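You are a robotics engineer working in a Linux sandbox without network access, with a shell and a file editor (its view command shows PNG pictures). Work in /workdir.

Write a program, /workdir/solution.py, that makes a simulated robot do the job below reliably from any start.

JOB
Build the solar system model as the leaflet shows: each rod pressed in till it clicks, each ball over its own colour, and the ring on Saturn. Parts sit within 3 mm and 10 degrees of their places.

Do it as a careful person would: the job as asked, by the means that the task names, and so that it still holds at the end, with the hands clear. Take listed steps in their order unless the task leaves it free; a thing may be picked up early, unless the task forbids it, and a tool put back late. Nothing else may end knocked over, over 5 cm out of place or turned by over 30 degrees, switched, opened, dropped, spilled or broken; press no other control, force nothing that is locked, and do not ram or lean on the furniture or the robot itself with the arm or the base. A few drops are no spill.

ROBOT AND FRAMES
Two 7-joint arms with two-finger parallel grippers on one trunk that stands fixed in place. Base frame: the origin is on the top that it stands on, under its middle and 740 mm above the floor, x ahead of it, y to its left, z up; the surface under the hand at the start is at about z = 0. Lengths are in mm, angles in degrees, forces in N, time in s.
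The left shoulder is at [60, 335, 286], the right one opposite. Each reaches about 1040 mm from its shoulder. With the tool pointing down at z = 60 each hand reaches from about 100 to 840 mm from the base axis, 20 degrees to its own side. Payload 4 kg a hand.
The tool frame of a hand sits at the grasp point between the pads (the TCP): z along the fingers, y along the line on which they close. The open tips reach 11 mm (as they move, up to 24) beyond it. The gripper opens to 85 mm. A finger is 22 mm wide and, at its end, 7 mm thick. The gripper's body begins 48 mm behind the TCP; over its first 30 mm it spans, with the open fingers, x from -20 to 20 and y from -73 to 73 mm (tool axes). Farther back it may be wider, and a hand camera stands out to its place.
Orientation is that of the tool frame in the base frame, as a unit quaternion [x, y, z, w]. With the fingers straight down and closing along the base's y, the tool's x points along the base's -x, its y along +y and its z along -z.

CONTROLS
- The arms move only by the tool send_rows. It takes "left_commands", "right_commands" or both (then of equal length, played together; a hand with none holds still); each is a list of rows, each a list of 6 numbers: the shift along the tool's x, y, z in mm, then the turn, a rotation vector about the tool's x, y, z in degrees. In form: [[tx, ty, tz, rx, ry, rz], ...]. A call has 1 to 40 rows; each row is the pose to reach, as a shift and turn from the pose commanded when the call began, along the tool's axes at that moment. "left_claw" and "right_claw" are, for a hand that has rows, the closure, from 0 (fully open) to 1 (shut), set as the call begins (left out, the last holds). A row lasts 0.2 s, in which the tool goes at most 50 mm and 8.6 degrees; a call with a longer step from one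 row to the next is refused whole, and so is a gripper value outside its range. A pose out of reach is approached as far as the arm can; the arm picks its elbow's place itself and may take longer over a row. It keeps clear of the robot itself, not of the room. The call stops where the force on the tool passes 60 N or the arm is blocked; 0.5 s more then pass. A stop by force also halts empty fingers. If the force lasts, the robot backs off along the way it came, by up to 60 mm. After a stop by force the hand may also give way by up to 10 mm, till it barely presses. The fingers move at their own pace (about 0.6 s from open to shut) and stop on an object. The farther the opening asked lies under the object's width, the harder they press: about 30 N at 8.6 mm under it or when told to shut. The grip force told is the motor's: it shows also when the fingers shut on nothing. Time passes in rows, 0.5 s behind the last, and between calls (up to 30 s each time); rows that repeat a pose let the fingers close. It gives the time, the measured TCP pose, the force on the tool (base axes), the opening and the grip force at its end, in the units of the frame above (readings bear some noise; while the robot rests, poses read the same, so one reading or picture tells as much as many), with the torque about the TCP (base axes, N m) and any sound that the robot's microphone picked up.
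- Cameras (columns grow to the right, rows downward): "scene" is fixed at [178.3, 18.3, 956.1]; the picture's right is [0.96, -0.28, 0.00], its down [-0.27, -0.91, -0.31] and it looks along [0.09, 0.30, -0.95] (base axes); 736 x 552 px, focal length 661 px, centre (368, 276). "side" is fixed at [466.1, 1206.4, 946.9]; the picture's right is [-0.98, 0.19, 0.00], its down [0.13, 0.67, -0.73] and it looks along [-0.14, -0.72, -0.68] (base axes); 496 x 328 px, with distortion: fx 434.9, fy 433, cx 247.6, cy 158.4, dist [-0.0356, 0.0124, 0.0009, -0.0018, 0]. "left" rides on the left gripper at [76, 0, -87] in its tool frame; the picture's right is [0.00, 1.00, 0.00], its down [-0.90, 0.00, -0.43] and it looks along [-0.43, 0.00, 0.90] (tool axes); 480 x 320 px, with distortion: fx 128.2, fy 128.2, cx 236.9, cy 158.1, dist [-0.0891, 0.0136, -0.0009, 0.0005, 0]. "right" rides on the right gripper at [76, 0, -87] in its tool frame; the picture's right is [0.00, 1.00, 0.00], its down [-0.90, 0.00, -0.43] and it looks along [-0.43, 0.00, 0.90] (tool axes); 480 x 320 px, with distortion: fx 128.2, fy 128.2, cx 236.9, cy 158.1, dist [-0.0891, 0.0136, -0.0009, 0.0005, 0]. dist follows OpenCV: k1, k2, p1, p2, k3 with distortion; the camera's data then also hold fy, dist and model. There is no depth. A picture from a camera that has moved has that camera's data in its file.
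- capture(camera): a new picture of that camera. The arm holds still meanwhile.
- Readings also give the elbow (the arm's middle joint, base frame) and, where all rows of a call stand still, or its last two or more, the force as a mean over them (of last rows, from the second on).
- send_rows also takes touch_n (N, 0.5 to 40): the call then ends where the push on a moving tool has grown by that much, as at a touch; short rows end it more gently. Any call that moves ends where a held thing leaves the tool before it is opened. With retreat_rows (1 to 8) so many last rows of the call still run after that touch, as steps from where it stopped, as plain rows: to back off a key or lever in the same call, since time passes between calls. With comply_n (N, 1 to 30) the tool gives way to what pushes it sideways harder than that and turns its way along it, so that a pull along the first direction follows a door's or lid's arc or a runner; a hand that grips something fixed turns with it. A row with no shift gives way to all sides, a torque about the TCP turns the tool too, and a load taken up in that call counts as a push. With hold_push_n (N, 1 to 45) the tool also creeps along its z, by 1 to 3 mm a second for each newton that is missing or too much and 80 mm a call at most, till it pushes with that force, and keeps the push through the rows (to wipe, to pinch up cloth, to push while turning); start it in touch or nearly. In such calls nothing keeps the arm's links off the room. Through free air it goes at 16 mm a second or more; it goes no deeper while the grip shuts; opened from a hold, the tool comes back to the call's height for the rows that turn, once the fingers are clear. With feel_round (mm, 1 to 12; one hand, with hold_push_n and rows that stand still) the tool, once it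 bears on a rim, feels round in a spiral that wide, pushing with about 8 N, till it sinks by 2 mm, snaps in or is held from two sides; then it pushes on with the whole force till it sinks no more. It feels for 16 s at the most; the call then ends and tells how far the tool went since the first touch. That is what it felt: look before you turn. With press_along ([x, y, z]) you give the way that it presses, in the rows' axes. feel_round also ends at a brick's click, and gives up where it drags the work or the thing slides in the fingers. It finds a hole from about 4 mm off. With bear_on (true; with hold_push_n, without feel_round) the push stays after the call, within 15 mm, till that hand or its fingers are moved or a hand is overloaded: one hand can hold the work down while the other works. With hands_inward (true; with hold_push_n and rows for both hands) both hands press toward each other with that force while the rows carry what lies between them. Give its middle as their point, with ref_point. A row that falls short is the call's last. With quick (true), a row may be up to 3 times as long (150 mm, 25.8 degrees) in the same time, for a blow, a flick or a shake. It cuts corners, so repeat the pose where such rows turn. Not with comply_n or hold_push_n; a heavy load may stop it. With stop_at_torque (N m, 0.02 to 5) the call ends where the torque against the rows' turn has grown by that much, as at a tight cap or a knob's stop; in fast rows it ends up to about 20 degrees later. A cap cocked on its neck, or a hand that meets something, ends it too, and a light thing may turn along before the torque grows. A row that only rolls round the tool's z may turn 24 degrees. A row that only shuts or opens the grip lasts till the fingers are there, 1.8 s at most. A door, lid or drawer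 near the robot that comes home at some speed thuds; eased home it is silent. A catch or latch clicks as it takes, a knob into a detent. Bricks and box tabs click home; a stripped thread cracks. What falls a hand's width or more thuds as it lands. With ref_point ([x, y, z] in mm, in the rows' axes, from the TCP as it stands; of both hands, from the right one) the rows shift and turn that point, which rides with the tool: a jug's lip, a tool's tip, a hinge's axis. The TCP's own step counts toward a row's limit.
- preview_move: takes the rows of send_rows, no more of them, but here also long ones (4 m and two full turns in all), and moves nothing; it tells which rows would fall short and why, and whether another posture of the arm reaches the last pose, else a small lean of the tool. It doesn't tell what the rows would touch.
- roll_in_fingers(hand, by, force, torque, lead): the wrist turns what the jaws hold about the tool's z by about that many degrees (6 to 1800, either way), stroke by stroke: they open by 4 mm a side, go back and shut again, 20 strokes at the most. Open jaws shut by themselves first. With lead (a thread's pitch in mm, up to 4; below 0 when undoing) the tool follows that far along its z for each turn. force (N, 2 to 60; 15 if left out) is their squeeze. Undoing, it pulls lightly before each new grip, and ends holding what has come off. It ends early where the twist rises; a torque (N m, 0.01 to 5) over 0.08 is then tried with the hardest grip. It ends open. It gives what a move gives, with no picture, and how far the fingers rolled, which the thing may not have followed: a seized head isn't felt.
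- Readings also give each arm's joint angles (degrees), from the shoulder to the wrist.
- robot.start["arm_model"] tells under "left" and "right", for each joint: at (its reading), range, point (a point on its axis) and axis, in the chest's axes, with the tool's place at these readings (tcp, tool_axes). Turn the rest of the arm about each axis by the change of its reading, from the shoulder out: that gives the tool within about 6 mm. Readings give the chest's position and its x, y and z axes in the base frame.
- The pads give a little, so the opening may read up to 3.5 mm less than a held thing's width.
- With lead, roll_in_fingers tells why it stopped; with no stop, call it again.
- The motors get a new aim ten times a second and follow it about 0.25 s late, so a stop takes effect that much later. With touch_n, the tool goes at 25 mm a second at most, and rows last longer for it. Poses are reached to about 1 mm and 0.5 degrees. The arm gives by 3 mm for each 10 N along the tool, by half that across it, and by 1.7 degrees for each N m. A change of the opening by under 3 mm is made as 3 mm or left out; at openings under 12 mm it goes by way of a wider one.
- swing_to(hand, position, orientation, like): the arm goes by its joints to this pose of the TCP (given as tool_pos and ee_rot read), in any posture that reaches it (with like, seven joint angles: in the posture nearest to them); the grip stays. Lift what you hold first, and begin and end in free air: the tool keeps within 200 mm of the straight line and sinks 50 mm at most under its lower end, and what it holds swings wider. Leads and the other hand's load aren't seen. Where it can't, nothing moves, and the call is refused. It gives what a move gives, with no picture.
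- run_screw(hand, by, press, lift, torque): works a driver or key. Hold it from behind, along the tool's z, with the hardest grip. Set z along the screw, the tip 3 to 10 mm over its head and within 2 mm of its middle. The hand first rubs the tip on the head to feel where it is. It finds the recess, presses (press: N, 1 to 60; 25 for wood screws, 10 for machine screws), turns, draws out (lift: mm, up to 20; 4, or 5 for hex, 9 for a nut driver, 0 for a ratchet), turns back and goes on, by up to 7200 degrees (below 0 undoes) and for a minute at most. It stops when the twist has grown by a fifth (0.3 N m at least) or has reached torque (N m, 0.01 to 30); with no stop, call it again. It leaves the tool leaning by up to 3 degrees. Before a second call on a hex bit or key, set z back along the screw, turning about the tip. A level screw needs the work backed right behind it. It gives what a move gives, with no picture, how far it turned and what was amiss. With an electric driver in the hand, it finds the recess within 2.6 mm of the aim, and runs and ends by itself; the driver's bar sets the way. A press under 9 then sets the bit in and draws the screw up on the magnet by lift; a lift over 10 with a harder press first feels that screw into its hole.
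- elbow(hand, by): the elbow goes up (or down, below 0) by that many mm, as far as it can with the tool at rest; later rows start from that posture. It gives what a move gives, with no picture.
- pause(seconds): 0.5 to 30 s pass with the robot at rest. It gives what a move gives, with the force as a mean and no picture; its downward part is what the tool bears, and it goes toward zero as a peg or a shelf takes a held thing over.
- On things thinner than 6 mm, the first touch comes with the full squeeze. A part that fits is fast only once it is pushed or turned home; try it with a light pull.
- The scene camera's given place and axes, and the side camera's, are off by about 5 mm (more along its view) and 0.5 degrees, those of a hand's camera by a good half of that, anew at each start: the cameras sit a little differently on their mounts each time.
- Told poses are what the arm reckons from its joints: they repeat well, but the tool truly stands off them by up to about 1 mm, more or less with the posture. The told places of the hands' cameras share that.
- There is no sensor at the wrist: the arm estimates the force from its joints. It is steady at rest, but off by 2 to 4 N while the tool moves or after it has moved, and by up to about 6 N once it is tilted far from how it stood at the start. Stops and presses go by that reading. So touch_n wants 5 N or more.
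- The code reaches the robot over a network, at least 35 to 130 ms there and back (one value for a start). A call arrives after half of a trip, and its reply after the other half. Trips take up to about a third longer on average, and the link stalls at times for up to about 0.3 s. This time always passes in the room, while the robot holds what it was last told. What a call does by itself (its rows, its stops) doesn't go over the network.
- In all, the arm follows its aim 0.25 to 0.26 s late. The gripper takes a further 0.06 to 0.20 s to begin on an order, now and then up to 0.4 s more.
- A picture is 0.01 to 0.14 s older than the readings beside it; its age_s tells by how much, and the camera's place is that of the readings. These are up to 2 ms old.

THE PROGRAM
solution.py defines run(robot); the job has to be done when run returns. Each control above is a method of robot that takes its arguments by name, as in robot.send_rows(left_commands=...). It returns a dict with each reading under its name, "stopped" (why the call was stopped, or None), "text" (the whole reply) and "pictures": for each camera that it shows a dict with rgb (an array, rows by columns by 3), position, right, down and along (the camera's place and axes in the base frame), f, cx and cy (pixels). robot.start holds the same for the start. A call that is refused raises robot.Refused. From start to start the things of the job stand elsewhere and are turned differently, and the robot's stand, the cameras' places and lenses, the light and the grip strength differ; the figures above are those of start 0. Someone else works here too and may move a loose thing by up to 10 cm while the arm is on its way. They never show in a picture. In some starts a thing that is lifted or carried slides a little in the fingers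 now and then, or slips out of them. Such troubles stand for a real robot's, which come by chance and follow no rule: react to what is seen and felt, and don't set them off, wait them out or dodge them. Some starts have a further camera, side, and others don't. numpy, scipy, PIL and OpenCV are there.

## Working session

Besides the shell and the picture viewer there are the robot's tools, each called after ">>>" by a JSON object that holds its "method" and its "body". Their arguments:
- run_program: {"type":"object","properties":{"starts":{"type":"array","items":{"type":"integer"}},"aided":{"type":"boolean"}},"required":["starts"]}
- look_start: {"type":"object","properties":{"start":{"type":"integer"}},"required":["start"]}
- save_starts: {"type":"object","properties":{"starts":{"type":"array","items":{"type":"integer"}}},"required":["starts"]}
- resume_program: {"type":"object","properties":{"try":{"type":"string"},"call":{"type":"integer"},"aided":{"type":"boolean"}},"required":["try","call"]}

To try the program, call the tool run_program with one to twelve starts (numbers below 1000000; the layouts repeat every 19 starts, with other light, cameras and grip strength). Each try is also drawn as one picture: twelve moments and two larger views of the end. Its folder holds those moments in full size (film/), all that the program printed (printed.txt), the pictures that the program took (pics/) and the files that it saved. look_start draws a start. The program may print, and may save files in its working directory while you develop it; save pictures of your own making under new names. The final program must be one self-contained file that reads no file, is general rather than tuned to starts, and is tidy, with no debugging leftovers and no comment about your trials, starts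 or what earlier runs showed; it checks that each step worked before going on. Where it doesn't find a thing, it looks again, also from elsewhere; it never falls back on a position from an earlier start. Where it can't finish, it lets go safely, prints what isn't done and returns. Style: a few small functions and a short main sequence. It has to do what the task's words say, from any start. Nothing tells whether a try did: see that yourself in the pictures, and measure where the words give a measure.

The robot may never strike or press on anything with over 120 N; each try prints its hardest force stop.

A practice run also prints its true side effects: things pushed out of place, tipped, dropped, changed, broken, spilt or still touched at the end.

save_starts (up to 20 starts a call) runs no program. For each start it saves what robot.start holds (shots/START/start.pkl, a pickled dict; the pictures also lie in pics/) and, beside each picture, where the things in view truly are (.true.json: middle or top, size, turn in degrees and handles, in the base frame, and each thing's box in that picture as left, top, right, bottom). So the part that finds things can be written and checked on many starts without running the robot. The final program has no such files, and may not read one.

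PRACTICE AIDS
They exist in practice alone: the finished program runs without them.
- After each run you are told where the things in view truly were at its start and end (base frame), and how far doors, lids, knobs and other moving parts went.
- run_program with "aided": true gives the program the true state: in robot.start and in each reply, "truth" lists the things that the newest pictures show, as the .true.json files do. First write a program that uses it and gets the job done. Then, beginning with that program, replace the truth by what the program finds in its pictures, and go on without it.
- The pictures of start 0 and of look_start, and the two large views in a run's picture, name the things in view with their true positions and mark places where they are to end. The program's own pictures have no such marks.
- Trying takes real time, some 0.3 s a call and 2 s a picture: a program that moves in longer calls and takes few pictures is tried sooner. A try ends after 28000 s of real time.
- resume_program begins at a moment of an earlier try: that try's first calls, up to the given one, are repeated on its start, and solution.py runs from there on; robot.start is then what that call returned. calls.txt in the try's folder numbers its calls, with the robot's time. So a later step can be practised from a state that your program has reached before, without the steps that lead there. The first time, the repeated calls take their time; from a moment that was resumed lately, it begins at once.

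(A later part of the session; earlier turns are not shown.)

>>> {"method": "run_program", "body": {"starts": [231,232,233,234,235,236,237,238], "aided": true}}

```text
start 231: the program ran to its end; ended at 1497 s after 784 calls; force stops 0; side effects: none; picture: runs/037_start231/film.png
truly, at the start (base frame, mm): orbit disc middle [346.0, 306.0, 12.0], turned -122.0 degrees; sun ball middle [217.0, 139.0, 39.0], turned -135.0 degrees; mercury ball middle [84.0, 158.0, 23.0], turned -114.0 degrees; venus ball middle [25.0, 164.0, 25.0], turned -135.0 degrees; earth ball middle [166.0, 88.0, 26.0], turned -135.0 degrees; mars ball middle [103.0, 233.0, 24.0], turned -127.0 degrees; jupiter ball middle [115.0, 37.0, 35.0], turned -135.0 degrees; saturn ball middle [55.0, 98.0, 30.0], turned -135.0 degrees; uranus ball middle [157.0, 199.0, 28.0], turned -135.0 degrees; neptune ball middle [46.0, 209.0, 28.0], turned -135.0 degrees; planet ring middle [565.0, 433.0, 17.0], turned 141.0 degrees; long rod middle [460.0, 467.0, 57.0], turned 135.0 degrees; medium rod middle [417.0, 509.0, 46.0], turned 135.0 degrees; medium rod middle [453.0, 544.0, 46.0], turned 135.0 degrees; medium rod middle [488.0, 580.0, 46.0], turned 135.0 degrees; short rod middle [375.0, 552.0, 35.0], turned 135.0 degrees
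truly, at the end (base frame, mm): orbit disc middle [346.0, 306.0, 12.0], turned -122.0 degrees; sun ball middle [346.0, 306.0, 118.0], turned 127.0 degrees; mercury ball middle [312.0, 353.0, 87.0], turned -167.0 degrees; venus ball middle [338.0, 242.0, 86.0], turned 127.0 degrees; earth ball middle [412.0, 335.0, 86.0], turned 75.0 degrees; mars ball middle [271.0, 278.0, 64.0], turned -134.0 degrees; jupiter ball middle [417.0, 255.0, 114.0], turned 112.0 degrees; saturn ball middle [365.0, 400.0, 108.0], turned 76.0 degrees; uranus ball middle [245.0, 331.0, 64.0], turned 165.0 degrees; neptune ball middle [280.0, 215.0, 64.0], turned 120.0 degrees; planet ring middle [366.0, 401.0, 108.0], turned 163.0 degrees; long rod middle [365.0, 400.0, 60.0], turned 129.0 degrees; medium rod middle [412.0, 335.0, 49.0], turned 135.0 degrees; medium rod middle [338.0, 242.0, 49.0], turned 94.0 degrees; medium rod middle [311.0, 353.0, 49.0], turned 60.0 degrees; short rod middle [280.0, 215.0, 38.0], turned 105.0 degrees
white rod of uranus: practice drop
grey rod of venus: practice drop
black rod of saturn: practice drop
earth ball: practice drop
The model is built.
end 1463 s real, cpu 213

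start 232: the program ran to its end; ended at 3385 s after 1500 calls; force stops 0; side effects: none; picture: runs/037_start232/film.png
truly, at the start (base frame, mm): orbit disc middle [342.0, 324.0, 12.0], turned -130.0 degrees; sun ball middle [217.0, 139.0, 39.0], turned -135.0 degrees; mercury ball middle [132.0, 124.0, 23.0], turned -135.0 degrees; venus ball middle [8.0, 167.0, 25.0], turned -111.0 degrees; earth ball middle [166.0, 88.0, 26.0], turned -135.0 degrees; mars ball middle [115.0, 236.0, 24.0], turned -144.0 degrees; jupiter ball middle [115.0, 37.0, 35.0], turned -135.0 degrees; saturn ball middle [55.0, 98.0, 30.0], turned -135.0 degrees; uranus ball middle [157.0, 199.0, 28.0], turned -135.0 degrees; neptune ball middle [46.0, 209.0, 28.0], turned -135.0 degrees; planet ring middle [562.0, 435.0, 17.0], turned 135.0 degrees; long rod middle [460.0, 467.0, 57.0], turned 135.0 degrees; medium rod middle [417.0, 509.0, 46.0], turned 135.0 degrees; medium rod middle [453.0, 544.0, 46.0], turned 135.0 degrees; medium rod middle [488.0, 580.0, 46.0], turned 135.0 degrees; short rod middle [375.0, 552.0, 35.0], turned 135.0 degrees
truly, at the end (base frame, mm): orbit disc middle [342.0, 324.0, 12.0], turned -130.0 degrees; sun ball middle [217.0, 139.0, 39.0], turned -135.0 degrees; mercury ball middle [132.0, 124.0, 23.0], turned -135.0 degrees; venus ball middle [8.0, 167.0, 25.0], turned -111.0 degrees; earth ball middle [166.0, 88.0, 26.0], turned -135.0 degrees; mars ball middle [115.0, 236.0, 24.0], turned -144.0 degrees; jupiter ball middle [115.0, 37.0, 35.0], turned -135.0 degrees; saturn ball middle [55.0, 98.0, 30.0], turned -135.0 degrees; uranus ball middle [157.0, 199.0, 28.0], turned -135.0 degrees; neptune ball middle [46.0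, 209.0, 28.0], turned -135.0 degrees; planet ring middle [562.0, 435.0, 17.0], turned 135.0 degrees; long rod middle [374.0, 414.0, 60.0], turned 135.0 degrees; medium rod middle [411.0, 343.0, 49.0], turned 137.0 degrees; medium rod middle [421.0, 456.0, 4.0], turned 25.0 degrees; medium rod middle [314.0, 375.0, 49.0], turned 60.0 degrees; short rod middle [265.0, 242.0, 38.0], turned 113.0 degrees
grey rod of venus: practice drop
grey rod of venus: it slipped out of the fingers
grey rod of venus: it could not be taken upright
grey rod of venus: it could not be taken upright
grey rod of venus: it could not be taken upright
grey rod of venus: it could not be taken upright
black rod of sun: practice drop
grey rod of venus: it could not be taken upright
grey rod of venus: it could not be taken upright
call cap
end 3140 s real, cpu 748

start 233: the program ran to its end; ended at 1168 s after 641 calls; force stops 0; side effects: none; picture: runs/037_start233/film.png
truly, at the start (base frame, mm): orbit disc middle [326.0, 361.0, 12.0], turned -127.0 degrees; sun ball middle [217.0, 139.0, 39.0], turned -135.0 degrees; mercury ball middle [73.0, 158.0, 23.0], turned -148.0 degrees; venus ball middle [16.0, 136.0, 25.0], turned -137.0 degrees; earth ball middle [166.0, 88.0, 26.0], turned -135.0 degrees; mars ball middle [98.0, 235.0, 24.0], turned -137.0 degrees; jupiter ball middle [115.0, 37.0, 35.0], turned -135.0 degrees; saturn ball middle [55.0, 98.0, 30.0], turned -135.0 degrees; uranus ball middle [157.0, 199.0, 28.0], turned -135.0 degrees; neptune ball middle [46.0, 209.0, 28.0], turned -135.0 degrees; planet ring middle [562.0, 435.0, 17.0], turned 135.0 degrees; long rod middle [460.0, 467.0, 57.0], turned 135.0 degrees; medium rod middle [417.0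, 509.0, 46.0], turned 135.0 degrees; medium rod middle [453.0, 544.0, 46.0], turned 135.0 degrees; medium rod middle [488.0, 580.0, 46.0], turned 135.0 degrees; short rod middle [375.0, 552.0, 35.0], turned 135.0 degrees
truly, at the end (base frame, mm): orbit disc middle [326.0, 361.0, 12.0], turned -127.0 degrees; sun ball middle [326.0, 361.0, 118.0], turned 113.0 degrees; mercury ball middle [297.0, 411.0, 87.0], turned 152.0 degrees; venus ball middle [313.0, 297.0, 86.0], turned 141.0 degrees; earth ball middle [395.0, 384.0, 86.0], turned -105.0 degrees; mars ball middle [249.0, 340.0, 64.0], turned -151.0 degrees; jupiter ball middle [393.0, 303.0, 114.0], turned 105.0 degrees; saturn ball middle [354.0, 453.0, 108.0], turned 75.0 degrees; uranus ball middle [228.0, 395.0, 64.0], turned 150.0 degrees; neptune ball middle [253.0, 277.0, 64.0], turned 142.0 degrees; planet ring middle [355.0, 453.0, 108.0], turned 172.0 degrees; long rod middle [354.0, 453.0, 60.0], turned 143.0 degrees; medium rod middle [395.0, 383.0, 49.0], turned 135.0 degrees; medium rod middle [313.0, 297.0, 49.0], turned 45.0 degrees; medium rod middle [296.0, 411.0, 49.0], turned -179.0 degrees; short rod middle [253.0, 276.0, 38.0], turned 47.0 degrees
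The model is built.
end 1157 s real, cpu 133

start 234: the program ran to its end; ended at 2689 s after 1287 calls; force stops 0; side effects: none; picture: runs/037_start234/film.png
truly, at the start (base frame, mm): orbit disc middle [313.0, 364.0, 12.0], turned -140.0 degrees; sun ball middle [217.0, 139.0, 39.0], turned -135.0 degrees; mercury ball middle [116.0, 170.0, 23.0], turned -120.0 degrees; venus ball middle [11.0, 175.0, 25.0], turned -135.0 degrees; earth ball middle [166.0, 88.0, 26.0], turned -135.0 degrees; mars ball middle [89.0, 233.0, 24.0], turned -120.0 degrees; jupiter ball middle [115.0, 37.0, 35.0], turned -135.0 degrees; saturn ball middle [55.0, 98.0, 30.0], turned -135.0 degrees; uranus ball middle [157.0, 199.0, 28.0], turned -135.0 degrees; neptune ball middle [46.0, 209.0, 28.0], turned -135.0 degrees; planet ring middle [560.0, 439.0, 17.0], turned 135.0 degrees; long rod middle [460.0, 467.0, 57.0], turned 135.0 degrees; medium rod middle [417.0, 509.0, 46.0], turned 135.0 degrees; medium rod middle [453.0, 544.0, 46.0], turned 135.0 degrees; medium rod middle [488.0, 580.0, 46.0], turned 135.0 degrees; short rod middle [375.0, 552.0, 35.0], turned 135.0 degrees
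truly, at the end (base frame, mm): orbit disc middle [313.0, 364.0, 12.0], turned -140.0 degrees; sun ball middle [313.0, 365.0, 118.0], turned 142.0 degrees; mercury ball middle [294.0, 420.0, 87.0], turned 127.0 degrees; venus ball middle [286.0, 306.0, 86.0], turned 82.0 degrees; earth ball middle [384.0, 372.0, 86.0], turned 68.0 degrees; mars ball middle [233.0, 361.0, 64.0], turned -143.0 degrees; jupiter ball middle [365.0, 294.0, 114.0], turned 105.0 degrees; saturn ball middle [360.0, 448.0, 108.0], turned 75.0 degrees; uranus ball middle [157.0, 199.0, 28.0], turned -135.0 degrees; neptune ball middle [223.0, 298.0, 64.0], turned -120.0 degrees; planet ring middle [360.0, 448.0, 108.0], turned 143.0 degrees; long rod middle [360.0, 448.0, 60.0], turned 142.0 degrees; medium rod middle [385.0, 371.0, 49.0], turned 143.0 degrees; medium rod middle [286.0, 305.0, 49.0], turned -52.0 degrees; medium rod middle [295.0, 419.0, 49.0], turned 75.0 degrees; short rod middle [223.0, 298.0, 38.0], turned -22.0 degrees
white rod of uranus: practice drop
white rod of uranus: it did not click, so it is tried the other way up
white rod of uranus: it is not where it was thought to be
white rod of uranus: it is not where it was thought to be
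white rod of uranus: it is not where it was thought to be
white rod of uranus: it is not where it was thought to be
white rod of uranus: it is not where it was thought to be
white rod of uranus: it is not where it was thought to be
white rod of uranus: it is not where it was thought to be
white rod of uranus: it is not where it was thought to be
white rod of uranus: it is not where it was thought to be
white rod of uranus: it is not where it was thought to be
white rod of uranus: it is not where it was thought to be
white rod of uranus: it is not where it was thought to be
white rod of uranus: it is not where it was thought to be
white rod of uranus: it is not where it was thought to be
white rod of uranus: it is not where it was thought to be
white rod of uranus: it is not where it was thought to be
white rod of uranus: it is not where it was thought to be
white rod of uranus: it is not where it was thought to be
white rod of uranus: it is not where it was thought to be
white rod of uranus: it is not where it was thought to be
white rod of uranus: it is not where it was thought to be
white rod of uranus: the fingers did not close on it
Not done: white rod of uranus, uranus ball
end 2490 s real, cpu 529

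start 235: the program ran to its end; ended at 3407 s after 1508 calls; force stops 0; side effects: none; picture: runs/037_start235/film.png
truly, at the start (base frame, mm): orbit disc middle [332.0, 364.0, 12.0], turned -129.0 degrees; sun ball middle [217.0, 139.0, 39.0], turned -135.0 degrees; mercury ball middle [112.0, 125.0, 23.0], turned -108.0 degrees; venus ball middle [4.0, 182.0, 25.0], turned -141.0 degrees; earth ball middle [166.0, 88.0, 26.0], turned -135.0 degrees; mars ball middle [116.0, 226.0, 24.0], turned -138.0 degrees; jupiter ball middle [115.0, 37.0, 35.0], turned -135.0 degrees; saturn ball middle [55.0, 98.0, 30.0], turned -135.0 degrees; uranus ball middle [157.0, 199.0, 28.0], turned -135.0 degrees; neptune ball middle [46.0, 209.0, 28.0], turned -135.0 degrees; planet ring middle [562.0, 435.0, 17.0], turned 135.0 degrees; long rod middle [460.0, 467.0, 57.0], turned 135.0 degrees; medium rod middle [417.0, 509.0, 46.0], turned 135.0 degrees; medium rod middle [453.0, 544.0, 46.0], turned 135.0 degrees; medium rod middle [488.0, 580.0, 46.0], turned 135.0 degrees; short rod middle [375.0, 552.0, 35.0], turned 135.0 degrees
truly, at the end (base frame, mm): orbit disc middle [332.0, 364.0, 12.0], turned -129.0 degrees; sun ball middle [332.0, 365.0, 118.0], turned 105.0 degrees; mercury ball middle [304.0, 415.0, 87.0], turned -127.0 degrees; venus ball middle [316.0, 302.0, 86.0], turned 137.0 degrees; earth ball middle [401.0, 384.0, 86.0], turned 83.0 degrees; mars ball middle [254.0, 347.0, 64.0], turned 177.0 degrees; jupiter ball middle [396.0, 304.0, 114.0], turned 105.0 degrees; saturn ball middle [55.0, 98.0, 30.0], turned -135.0 degrees; uranus ball middle [157.0, 199.0, 28.0], turned -135.0 degrees; neptune ball middle [255.0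, 283.0, 64.0], turned 90.0 degrees; planet ring middle [562.0, 435.0, 17.0], turned 135.0 degrees; long rod middle [387.0, 490.0, 4.0], turned 55.0 degrees; medium rod middle [401.0, 384.0, 49.0], turned 143.0 degrees; medium rod middle [316.0, 301.0, 49.0], turned 19.0 degrees; medium rod middle [304.0, 415.0, 49.0], turned 67.0 degrees; long rod middle [396.0, 304.0, 60.0], turned 106.0 degrees
white rod of uranus: practice drop
white rod of uranus: it did not click, so it is tried the other way up
white rod of uranus: it is not where it was thought to be
white rod of uranus: it is not where it was thought to be
white rod of uranus: it is not where it was thought to be
white rod of uranus: it is not where it was thought to be
grey rod of venus: practice drop
black rod of saturn: practice drop
black rod of saturn: the fingers did not close on it
black rod of saturn: it is not where it was thought to be
black rod of saturn: the left hand did not get there (out of reach)
black rod of saturn: the left hand did not get there (out of reach)
black rod of saturn: the left hand did not get there (out of reach)
black rod of saturn: the left hand did not get there (out of reach)
black rod of saturn: the left hand did not get there (out of reach)
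black rod of saturn: the left hand did not get there (out of reach)
black rod of saturn: the left hand did not get there (out of reach)
black rod of saturn: the left hand did not get there (out of reach)
black rod of saturn: the left hand did not get there (out of reach)
black rod of sun: practice drop
white rod of uranus: it is not where it was thought to be
white rod of uranus: it is not where it was thought to be
white rod of uranus: it is not where it was thought to be
white rod of uranus: it is not where it was thought to be
white rod of uranus: it is not where it was thought to be
white rod of uranus: it is not where it was thought to be
black rod of saturn: it is not where it was thought to be
black rod of saturn: it is not where it was thought to be
black rod of saturn: it is not where it was thought to be
black rod of saturn: it is not where it was thought to be
black rod of saturn: it is not where it was thought to be
black rod of saturn: it is not where it was thought to be
mercury ball: practice drop
mercury ball: it does not go in
white rod of uranus: it is not where it was thought to be
white rod of uranus: it is not where it was thought to be
white rod of uranus: it is not where it was thought to be
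call cap
end 3261 s real, cpu 864

start 236: the program ran to its end; ended at 1123 s after 589 calls; force stops 0; side effects: none; picture: runs/037_start236/film.png
truly, at the start (base frame, mm): orbit disc middle [322.0, 338.0, 12.0], turned -137.0 degrees; sun ball middle [217.0, 139.0, 39.0], turned -135.0 degrees; mercury ball middle [121.0, 147.0, 23.0], turned -146.0 degrees; venus ball middle [18.0, 162.0, 25.0], turned -130.0 degrees; earth ball middle [166.0, 88.0, 26.0], turned -135.0 degrees; mars ball middle [105.0, 247.0, 24.0], turned -143.0 degrees; jupiter ball middle [115.0, 37.0, 35.0], turned -135.0 degrees; saturn ball middle [55.0, 98.0, 30.0], turned -135.0 degrees; uranus ball middle [157.0, 199.0, 28.0], turned -135.0 degrees; neptune ball middle [46.0, 209.0, 28.0], turned -135.0 degrees; planet ring middle [562.0, 435.0, 17.0], turned 135.0 degrees; long rod middle [460.0, 467.0, 57.0], turned 135.0 degrees; medium rod middle [417.0, 509.0, 46.0], turned 135.0 degrees; medium rod middle [453.0, 544.0, 46.0], turned 135.0 degrees; medium rod middle [488.0, 580.0, 46.0], turned 135.0 degrees; short rod middle [375.0, 552.0, 35.0], turned 135.0 degrees
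truly, at the end (base frame, mm): orbit disc middle [322.0, 338.0, 12.0], turned -137.0 degrees; sun ball middle [322.0, 339.0, 118.0], turned 150.0 degrees; mercury ball middle [302.0, 393.0, 87.0], turned 124.0 degrees; venus ball middle [298.0, 278.0, 86.0], turned 124.0 degrees; earth ball middle [394.0, 349.0, 86.0], turned 78.0 degrees; mars ball middle [243.0, 331.0, 64.0], turned -167.0 degrees; jupiter ball middle [378.0, 271.0, 114.0], turned 97.0 degrees; saturn ball middle [365.0, 425.0, 108.0], turned 75.0 degrees; uranus ball middle [231.0, 389.0, 64.0], turned 157.0 degrees; neptune ball middle [236.0, 267.0, 64.0], turned -112.0 degrees; planet ring middle [365.0, 425.0, 108.0], turned 135.0 degrees; long rod middle [365.0, 424.0, 60.0], turned 135.0 degrees; medium rod middle [393.0, 349.0, 49.0], turned 135.0 degrees; medium rod middle [298.0, 278.0, 49.0], turned 37.0 degrees; medium rod middle [301.0, 392.0, 49.0], turned -179.0 degrees; short rod middle [236.0, 267.0, 38.0], turned 30.0 degrees
The model is built.
end 1112 s real, cpu 137

start 237: the program ran to its end; ended at 2574 s after 1500 calls; force stops 0; side effects: none; picture: runs/037_start237/film.png
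truly, at the start (base frame, mm): orbit disc middle [325.0, 307.0, 12.0], turned -128.0 degrees; sun ball middle [217.0, 139.0, 39.0], turned -135.0 degrees; mercury ball middle [140.0, 143.0, 23.0], turned -120.0 degrees; venus ball middle [20.0, 169.0, 25.0], turned -135.0 degrees; earth ball middle [166.0, 88.0, 26.0], turned -135.0 degrees; mars ball middle [123.0, 243.0, 24.0], turned -157.0 degrees; jupiter ball middle [115.0, 37.0, 35.0], turned -135.0 degrees; saturn ball middle [55.0, 98.0, 30.0], turned -135.0 degrees; uranus ball middle [157.0, 199.0, 28.0], turned -135.0 degrees; neptune ball middle [46.0, 209.0, 28.0], turned -135.0 degrees; planet ring middle [562.0, 435.0, 17.0], turned 135.0 degrees; long rod middle [460.0, 467.0, 57.0], turned 135.0 degrees; medium rod middle [417.0, 509.0, 46.0], turned 135.0 degrees; medium rod middle [453.0, 544.0, 46.0], turned 135.0 degrees; medium rod middle [488.0, 580.0, 46.0], turned 135.0 degrees; short rod middle [375.0, 552.0, 35.0], turned 135.0 degrees
truly, at the end (base frame, mm): orbit disc middle [325.0, 307.0, 12.0], turned -128.0 degrees; sun ball middle [325.0, 307.0, 118.0], turned -52.0 degrees; mercury ball middle [296.0, 358.0, 87.0], turned 165.0 degrees; venus ball middle [310.0, 244.0, 86.0], turned 172.0 degrees; earth ball middle [394.0, 329.0, 86.0], turned -97.0 degrees; mars ball middle [247.0, 288.0, 64.0], turned -179.0 degrees; jupiter ball middle [236.0, 10.0, 23.0], turned 33.0 degrees; saturn ball middle [355.0, 399.0, 109.0], turned 46.0 degrees; uranus ball middle [227.0, 343.0, 64.0], turned -158.0 degrees; neptune ball middle [250.0, 224.0, 64.0], turned 82.0 degrees; planet ring middle [562.0, 435.0, 17.0], turned 135.0 degrees; long rod middle [355.0, 398.0, 60.0], turned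 135.0 degrees; medium rod middle [394.0, 328.0, 49.0], turned 135.0 degrees; medium rod middle [310.0, 244.0, 49.0], turned 30.0 degrees; medium rod middle [296.0, 357.0, 49.0], turned 61.0 degrees; short rod middle [250.0, 224.0, 38.0], turned 105.0 degrees
saturn ball: practice drop
jupiter ball: practice drop
jupiter ball: it does not go in
jupiter ball: it does not go in
jupiter ball: it does not go in
jupiter ball: it does not go in
jupiter ball: it does not go in
jupiter ball: it does not go in
jupiter ball: it does not go in
jupiter ball: it does not go in
jupiter ball: it does not go in
call cap
end 2626 s real, cpu 259

start 238: the program ran to its end; ended at 3528 s after 1508 calls; force stops 0; side effects: ss rod earth is still touched; picture: runs/037_start238/film.png
truly, at the start (base frame, mm): orbit disc middle [351.0, 322.0, 12.0], turned -148.0 degrees; sun ball middle [217.0, 139.0, 39.0], turned -135.0 degrees; mercury ball middle [134.0, 118.0, 23.0], turned -132.0 degrees; venus ball middle [11.0, 156.0, 25.0], turned -156.0 degrees; earth ball middle [166.0, 88.0, 26.0], turned -135.0 degrees; mars ball middle [113.0, 241.0, 24.0], turned -120.0 degrees; jupiter ball middle [115.0, 37.0, 35.0], turned -135.0 degrees; saturn ball middle [55.0, 98.0, 30.0], turned -135.0 degrees; uranus ball middle [157.0, 199.0, 28.0], turned -135.0 degrees; neptune ball middle [46.0, 209.0, 28.0], turned -135.0 degrees; planet ring middle [562.0, 435.0, 17.0], turned 135.0 degrees; long rod middle [460.0, 467.0, 57.0], turned 135.0 degrees; medium rod middle [417.0, 509.0, 46.0], turned 135.0 degrees; medium rod middle [453.0, 544.0, 46.0], turned 135.0 degrees; medium rod middle [488.0, 580.0, 46.0], turned 135.0 degrees; short rod middle [375.0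, 552.0, 35.0], turned 135.0 degrees
truly, at the end (base frame, mm): orbit disc middle [351.0, 322.0, 12.0], turned -148.0 degrees; sun ball middle [571.0, 343.0, 27.0], turned 90.0 degrees; mercury ball middle [134.0, 118.0, 23.0], turned -132.0 degrees; venus ball middle [316.0, 268.0, 86.0], turned 92.0 degrees; earth ball middle [423.0, 319.0, 86.0], turned 116.0 degrees; mars ball middle [272.0, 330.0, 64.0], turned 165.0 degrees; jupiter ball middle [115.0, 37.0, 35.0], turned -135.0 degrees; saturn ball middle [410.0, 398.0, 108.0], turned 74.0 degrees; uranus ball middle [272.0, 389.0, 64.0], turned 135.0 degrees; neptune ball middle [253.0, 270.0, 64.0], turned -113.0 degrees; planet ring middle [410.0, 399.0, 108.0], turned 130.0 degrees; long rod middle [410.0, 398.0, 60.0], turned -32.0 degrees; medium rod middle [423.0, 318.0, 49.0], turned 128.0 degrees; medium rod middle [316.0, 268.0, 49.0], turned 37.0 degrees; medium rod middle [341.0, 379.0, 104.0], turned 11.0 degrees; short rod middle [252.0, 269.0, 38.0], turned 15.0 degrees
grey rod of mercury: practice drop
grey rod of mercury: the fingers did not close on it
grey rod of mercury: it is not where it was thought to be
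grey rod of mercury: it is not where it was thought to be
grey rod of mercury: it is not where it was thought to be
grey rod of mercury: it is not where it was thought to be
black rod of saturn: practice drop
black rod of saturn: the right hand did not get there (it found no way there; nothing moved)
black rod of saturn: the right hand did not get there (it found no way there; nothing moved)
black rod of saturn: the right hand did not get there (it found no way there; nothing moved)
black rod of saturn: the right hand did not get there (it found no way there; nothing moved)
black rod of jupiter: practice drop
black rod of jupiter: the fingers did not close on it
black rod of jupiter: it is not where it was thought to be
black rod of jupiter: it is not where it was thought to be
black rod of jupiter: it is not where it was thought to be
black rod of jupiter: it is not where it was thought to be
grey rod of mercury: it is not where it was thought to be
grey rod of mercury: the fingers did not close on it
grey rod of mercury: it is not where it was thought to be
grey rod of mercury: it is not where it was thought to be
grey rod of mercury: it is not where it was thought to be
grey rod of mercury: it is not where it was thought to be
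black rod of jupiter: it is not where it was thought to be
black rod of jupiter: it is not where it was thought to be
black rod of jupiter: it is not where it was thought to be
black rod of jupiter: it is not where it was thought to be
black rod of jupiter: it is not where it was thought to be
black rod of jupiter: it is nowhere to be seen
earth ball: it slipped out of the fingers
grey rod of mercury: it is not where it was thought to be
call cap
end 3382 s real, cpu 888
```

```bash
cd /workdir; ls; ls dev; wc -l dev/p*.py; cat dev/mk.sh; ls runs | tail -20; df -h . | tail -1; free -m
```

```text
dev
dev_bak1
dev_bak2
dev_bak3
dev_bak4
dev_bak5
dev_bak6
dev_bak7
pics
runs
shots
solution.py
start0
tmp
base.py
cam.py
clean_032.py
e1.py
e2.py
e3.py
e4.py
e5.py
e6.py
e7.py
e8.py
ed.py
final.py
lib.py
log.py
mk.sh
mont.py
p1_kit.py
p2_see.py
p3_move.py
p4_job.py
resume.py
resume2.py
t_carry.py
t_cases.py
t_dry.py
t_exam.py
t_false.py
t_feas.py
t_feat.py
t_hand.py
t_scene.py
t_seat.py
t_set.py
t_srch.py
t_turn.py
x_drop.py
x_hop.py
x_res.py
x_rods.py
x_slip.py
x_sw.py
x_t1.py
x_t2.py
x_t3.py
x_t4.py
x_t5.py
x_t6.py
  220 dev/p1_kit.py
  248 dev/p2_see.py
  309 dev/p3_move.py
  748 dev/p4_job.py
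 1525 total
#!/bin/sh
cd /workdir; cat dev/p1_kit.py dev/p2_see.py dev/p3_move.py dev/p4_job.py > dev/final.py
cat dev/final.py $@ > solution.py; python3 -c "import ast;ast.parse(open('solution.py').read())"; wc -l dev/final.py
032_start216
033_start211
034_start208
035_start208
036_start221
036_start222
036_start223
036_start224
036_start225
036_start226
036_start227
036_start228
037_start231
037_start232
037_start233
037_start234
037_start235
037_start236
037_start237
037_start238
/dev/vda        252G  3.5G   78G   5% /
               total        used        free      shared  buff/cache   available
Mem:            3984         371        3478          13         374        3613
Swap:              0           0           0
```

```bash
cd /workdir; cat dev/p1_kit.py
```

```text
"""Builds the solar system model: nine rods clicked into the disc, nine balls on them, the ring on Saturn."""
import copy
import itertools
import re

import cv2
import numpy as np
from scipy.ndimage import maximum_filter
from scipy.optimize import least_squares
from scipy.spatial.transform import Rotation

UP = np.array([0.0, 0.0, 1.0])

# ---------------------------------------------------------------- the kit (mm, degrees)

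DISC_TOP, DISC_RADIUS, SOCKET_RADIUS, SOCKET_DEPTH = 24.0, 128.0, 12.0, 15.0
RACK_TOP, RACK_FLOOR, RACK_PITCH, RACK_HALF = 24.0, 6.0, (60.0, 50.0, 0.0), (77.0, 67.0)
TRAY_TOP, PEG_HEIGHT, TRAY_PITCH, TRAY_HALF = 12.0, 10.0, (85.0, 72.0, 0.0), (110.0, 95.0)
ROD_RADIUS, BALL_FLAT, LEDGE_RADIUS, LEDGE_DROP = 4.0, 6.0, 22.0, 3.5
RING_OUTER, RING_INNER, RING_THICKNESS, STAND_TOP = 29.0, 19.0, 5.0, 14.0
LEAFLET_REACH, LEAFLET_LENGTH, LEAFLET_SLOPE = 210.0, 300.0, 60.0

# A tone is (log red/green, log green/blue, log brightness against the picture's bright parts).
RODS = {  # length, tone
    "white": (58.0, (0.01, 0.04, -0.05)),
    "grey": (80.0, (0.0, 0.01, -0.6)),
    "black": (102.0, (0.02, 0.04, -1.4)),
}
PLANETS = {  # in the leaflet's order: rod, socket (radius, angle), ball radius, peg on the tray, tone
    "neptune": ("white", (112, 356), 16.5, (1, 0), (0.15, -0.62, -0.75)),
    "uranus": ("white", (104, 288), 17.0, (0, -1), (-0.62, 0.01, -0.55)),
    "mars": ("white", (80, 322), 13.0, (1, -1), (0.78, 0.20, -0.9)),
    "earth": ("grey", (72, 145), 15.0, (-1, 0), (-0.51, -0.27, -0.7)),
    "venus": ("grey", (65, 25), 14.0, (1, 1), (0.05, 0.19, -0.2)),
    "mercury": ("grey", (58, 248), 12.0, (0, 0), (-0.02, -0.04, -0.5)),
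    "saturn": ("black", (96, 200), 18.0, (0, 1), (0.13, 0.35, -0.35)),
    "jupiter": ("black", (88, 86), 23.0, (-1, 1), (0.36, 0.45, -0.4)),
    "sun": ("black", (0, 0), 27.0, (-1, -1), (0.22, 1.09, -0.4)),
}
RING_TONE = (0.14, 0.47, -0.35)


def unit(v):
    return v / (np.linalg.norm(v, axis=-1, keepdims=True) + 1e-9)


def heading(degrees):
    """The level direction at this angle from x."""
    a = np.radians(degrees)
    return np.stack([np.cos(a), np.sin(a), 0 * a], -1)


def bearing(v):
    return np.degrees(np.arctan2(v[1], v[0]))


def placed(points, pose):
    """Points of a body, seen in the base frame; pose is x, y, z, yaw and optionally two leans."""
    angles = np.r_[pose[3:], 0, 0][:3]
    return Rotation.from_euler("ZYX", angles, degrees=True).apply(points) + pose[:3]


def relative(points, pose):
    """Points of the base frame, seen from a level body."""
    return placed(points - pose[:3], [0, 0, 0, -pose[3]])


SOCKETS = {name: spec[1][0] * heading(spec[1][1]) for name, spec in PLANETS.items()}
PEGS = np.array([(*spec[3], 0) for spec in PLANETS.values()]) * TRAY_PITCH
RACK_HOLES = np.array(list(itertools.product((-1, 0, 1), (-1, 0, 1), (0,)))) * RACK_PITCH
LEAFLET = Rotation.from_euler("x", -LEAFLET_SLOPE, degrees=True).apply(list(itertools.product(  # points behind it
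    np.linspace(35 - LEAFLET_REACH, LEAFLET_REACH - 35, 9), np.linspace(0, 30 - LEAFLET_LENGTH, 7), [-54])))


def circle(centre, radius, eye, count=24):
    """Outline of a level circle: points, and outward normals square to the line of sight."""
    out = heading(np.arange(count) * 360 / count)
    points = centre[..., None, :] + radius * out
    return points, unit(np.cross(points - eye, np.cross(UP, out)))


def beads(start, end, radius):
    """A rod-shaped obstacle as a row of spheres (x, y, z, radius)."""
    centres = np.linspace(start, end, 2 + int(1.5 * np.linalg.norm(np.subtract(end, start)) / radius))
    return np.c_[centres, np.full(len(centres), radius)]


def joined(outlines):
    return tuple(np.concatenate(each, -2) for each in zip(*outlines))


class Part:
    """A loose part of the kit.

    pos is its middle (None while unknown) and axis the direction that is to point up. Its lowest point lies foot
    under its middle; when it is in place, its middle is seat above the disc, having gone down by entry from the
    first touch. It goes in from capture off, stops lower from funnel off, and cannot fall once it is in by catch.
    tilts are those that suit the hand. It has strayed once it has left its holder, and is lost while it is not
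    known which way up it is. searched_in is the fixed camera's view in which it is being sought."""
    handle = 0.0

    def __init__(self, name, planet, tone, width, foot):
        self.name, self.planet, self.tone, self.width, self.foot = name, planet, np.array(tone), width, foot
        self.pos, self.axis, self.ruled_out, self.searched_in = None, UP, [], None
        self.strayed, self.lost, self.done = False, False, False

    @property
    def upright(self):
        return self.axis[2] > 0.98

    @property
    def lying(self):
        """Whether it is a rod that stands on neither end."""
        return False

    def rule_out(self, place):
        """Notes that it is not at the place."""
        self.pos, self.ruled_out = None, [*self.ruled_out, (*place[:2], 12)]

    def underside(self):
        """Points on which it may rest, from its middle."""
        return [-self.foot * UP]

    def attitudes(self, roughly_known):
        """The directions that its axis may have."""
        return [self.axis]


class Rod(Part):
    """Only one end clicks in, and both look alike: once a rod has been lost, its axis may point the wrong way."""
    capture, funnel, catch, entry, tilts = 0.65, 2.7, 7.5, SOCKET_DEPTH, (0, -7, 7, -14, 14, -20, -26, -33)

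    def __init__(self, planet):
        colour = PLANETS[planet][0]
        length, tone = RODS[colour]
        super().__init__(f"{colour} rod of {planet}", planet, tone, 2 * ROD_RADIUS, length / 2)
        self.seat, self.handle, self.nest = self.foot - SOCKET_DEPTH, 0.36 * self.foot, None

    @property
    def lying(self):
        return abs(self.axis[2]) < 0.98

    def underside(self):
        along = np.linspace(-self.foot, self.foot, 9)[:, None] * self.axis
        return along - ROD_RADIUS * UP if self.lying else [-self.foot * UP]

    def attitudes(self, roughly_known):
        if not roughly_known:
            return [UP, *heading(np.arange(0, 180, 5))]
        turns = itertools.product((-5, 0, 5), np.arange(-0.4, 0.41, 0.1))
        return [unit(heading(bearing(self.axis) + turn) + rise * UP) for turn, rise in turns] if self.lying else [UP]

    def spheres(self):
        return beads(self.pos - (self.foot - 2) * self.axis, self.pos + (self.foot - 2) * self.axis, ROD_RADIUS + 0.5)

    def body(self, centre, eye, count=None):
        hidden, count = (0, count or 10) if self.lying else (RACK_TOP - RACK_FLOOR, count or 5)
        return centre[..., None, :] + np.linspace(hidden + 4 - self.foot, self.foot - 4, count)[:, None] * self.axis

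    def outline(self, centre, eye, count=24):
        core = self.body(centre, eye, count // 2)
        side = unit(np.cross(core - eye, self.axis))
        ends = np.repeat([self.axis, -self.axis], count // 12, 0) if self.lying else []
        caps = [(centre[..., None, :] + self.foot * end, end + 0 * core[..., :1, :]) for end in ends]
        return joined([*((core + ROD_RADIUS * s, s) for s in (side, -side)), *caps])


class Ball(Part):
    capture, funnel, catch, tilts = 2.0, 0.0, 5.0, (35, 30, 40, 25, 45, 18, 52, 10, 0, -10, -20)

    def __init__(self, planet):
        rod, _, self.radius, _, tone = PLANETS[planet]
        width = 2 * (LEDGE_RADIUS if planet == "saturn" else self.radius)
        super().__init__(f"{planet} ball", planet, tone, width, np.sqrt(self.radius ** 2 - BALL_FLAT ** 2))
        bore = min(1.2 * self.radius, 20)
        self.seat, self.entry = RODS[rod][0] - SOCKET_DEPTH + self.radius - bore, bore - self.radius + self.foot

    def underside(self):
        return [-(self.foot if self.upright else self.radius) * UP]

    def spheres(self):
        return np.array([[*self.pos, self.width / 2]])

    def rim(self, centre, eye, count):
        sight = (centre - eye)[..., None, :]
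        across = unit(np.cross(sight, UP + [1e-3, 0, 0]))
        turn = heading(np.arange(count) * 360 / count)
        out = turn[:, :1] * across + turn[:, 1:2] * unit(np.cross(sight, across))
        return out, self.radius / np.sqrt(np.maximum(1 - self.radius ** 2 / (sight ** 2).sum(-1, keepdims=True), 0.1))

    def body(self, centre, eye):
        out, radius = self.rim(centre, eye, 6)
        return centre[..., None, :] + 0.6 * radius * out

    def outline(self, centre, eye, count=24):
        out, radius = self.rim(centre, eye, count)
        outlines = [(centre[..., None, :] + radius * out, out)]
        if self.planet == "saturn" and self.upright:
            outlines.append(circle(centre - LEDGE_DROP * UP, LEDGE_RADIUS, eye, count // 2))
        return joined(outlines)


class Ring(Part):
    capture, funnel, catch, entry, tilts = 2.5, 0.0, 9.0, 18.0, (15, 8, 22, 0, 30, -10, 40, -20)

    def __init__(self):
        super().__init__("ring", "saturn", RING_TONE, 2 * RING_OUTER, RING_THICKNESS / 2)
        self.seat = Ball("saturn").seat

    def spheres(self):
        return np.c_[circle(self.pos, RING_OUTER - 4, UP)[0], np.full(24, 4.5)]

    def body(self, centre, eye):
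        return circle(centre + self.foot * UP, (RING_OUTER + RING_INNER) / 2, eye, 8)[0]

    def outline(self, centre, eye, count=24):
        top = centre + self.foot * UP
        inner, outward = circle(top, RING_INNER, eye, count // 2)
        return joined([circle(top, RING_OUTER, eye, count // 2), (inner, -outward)])
```

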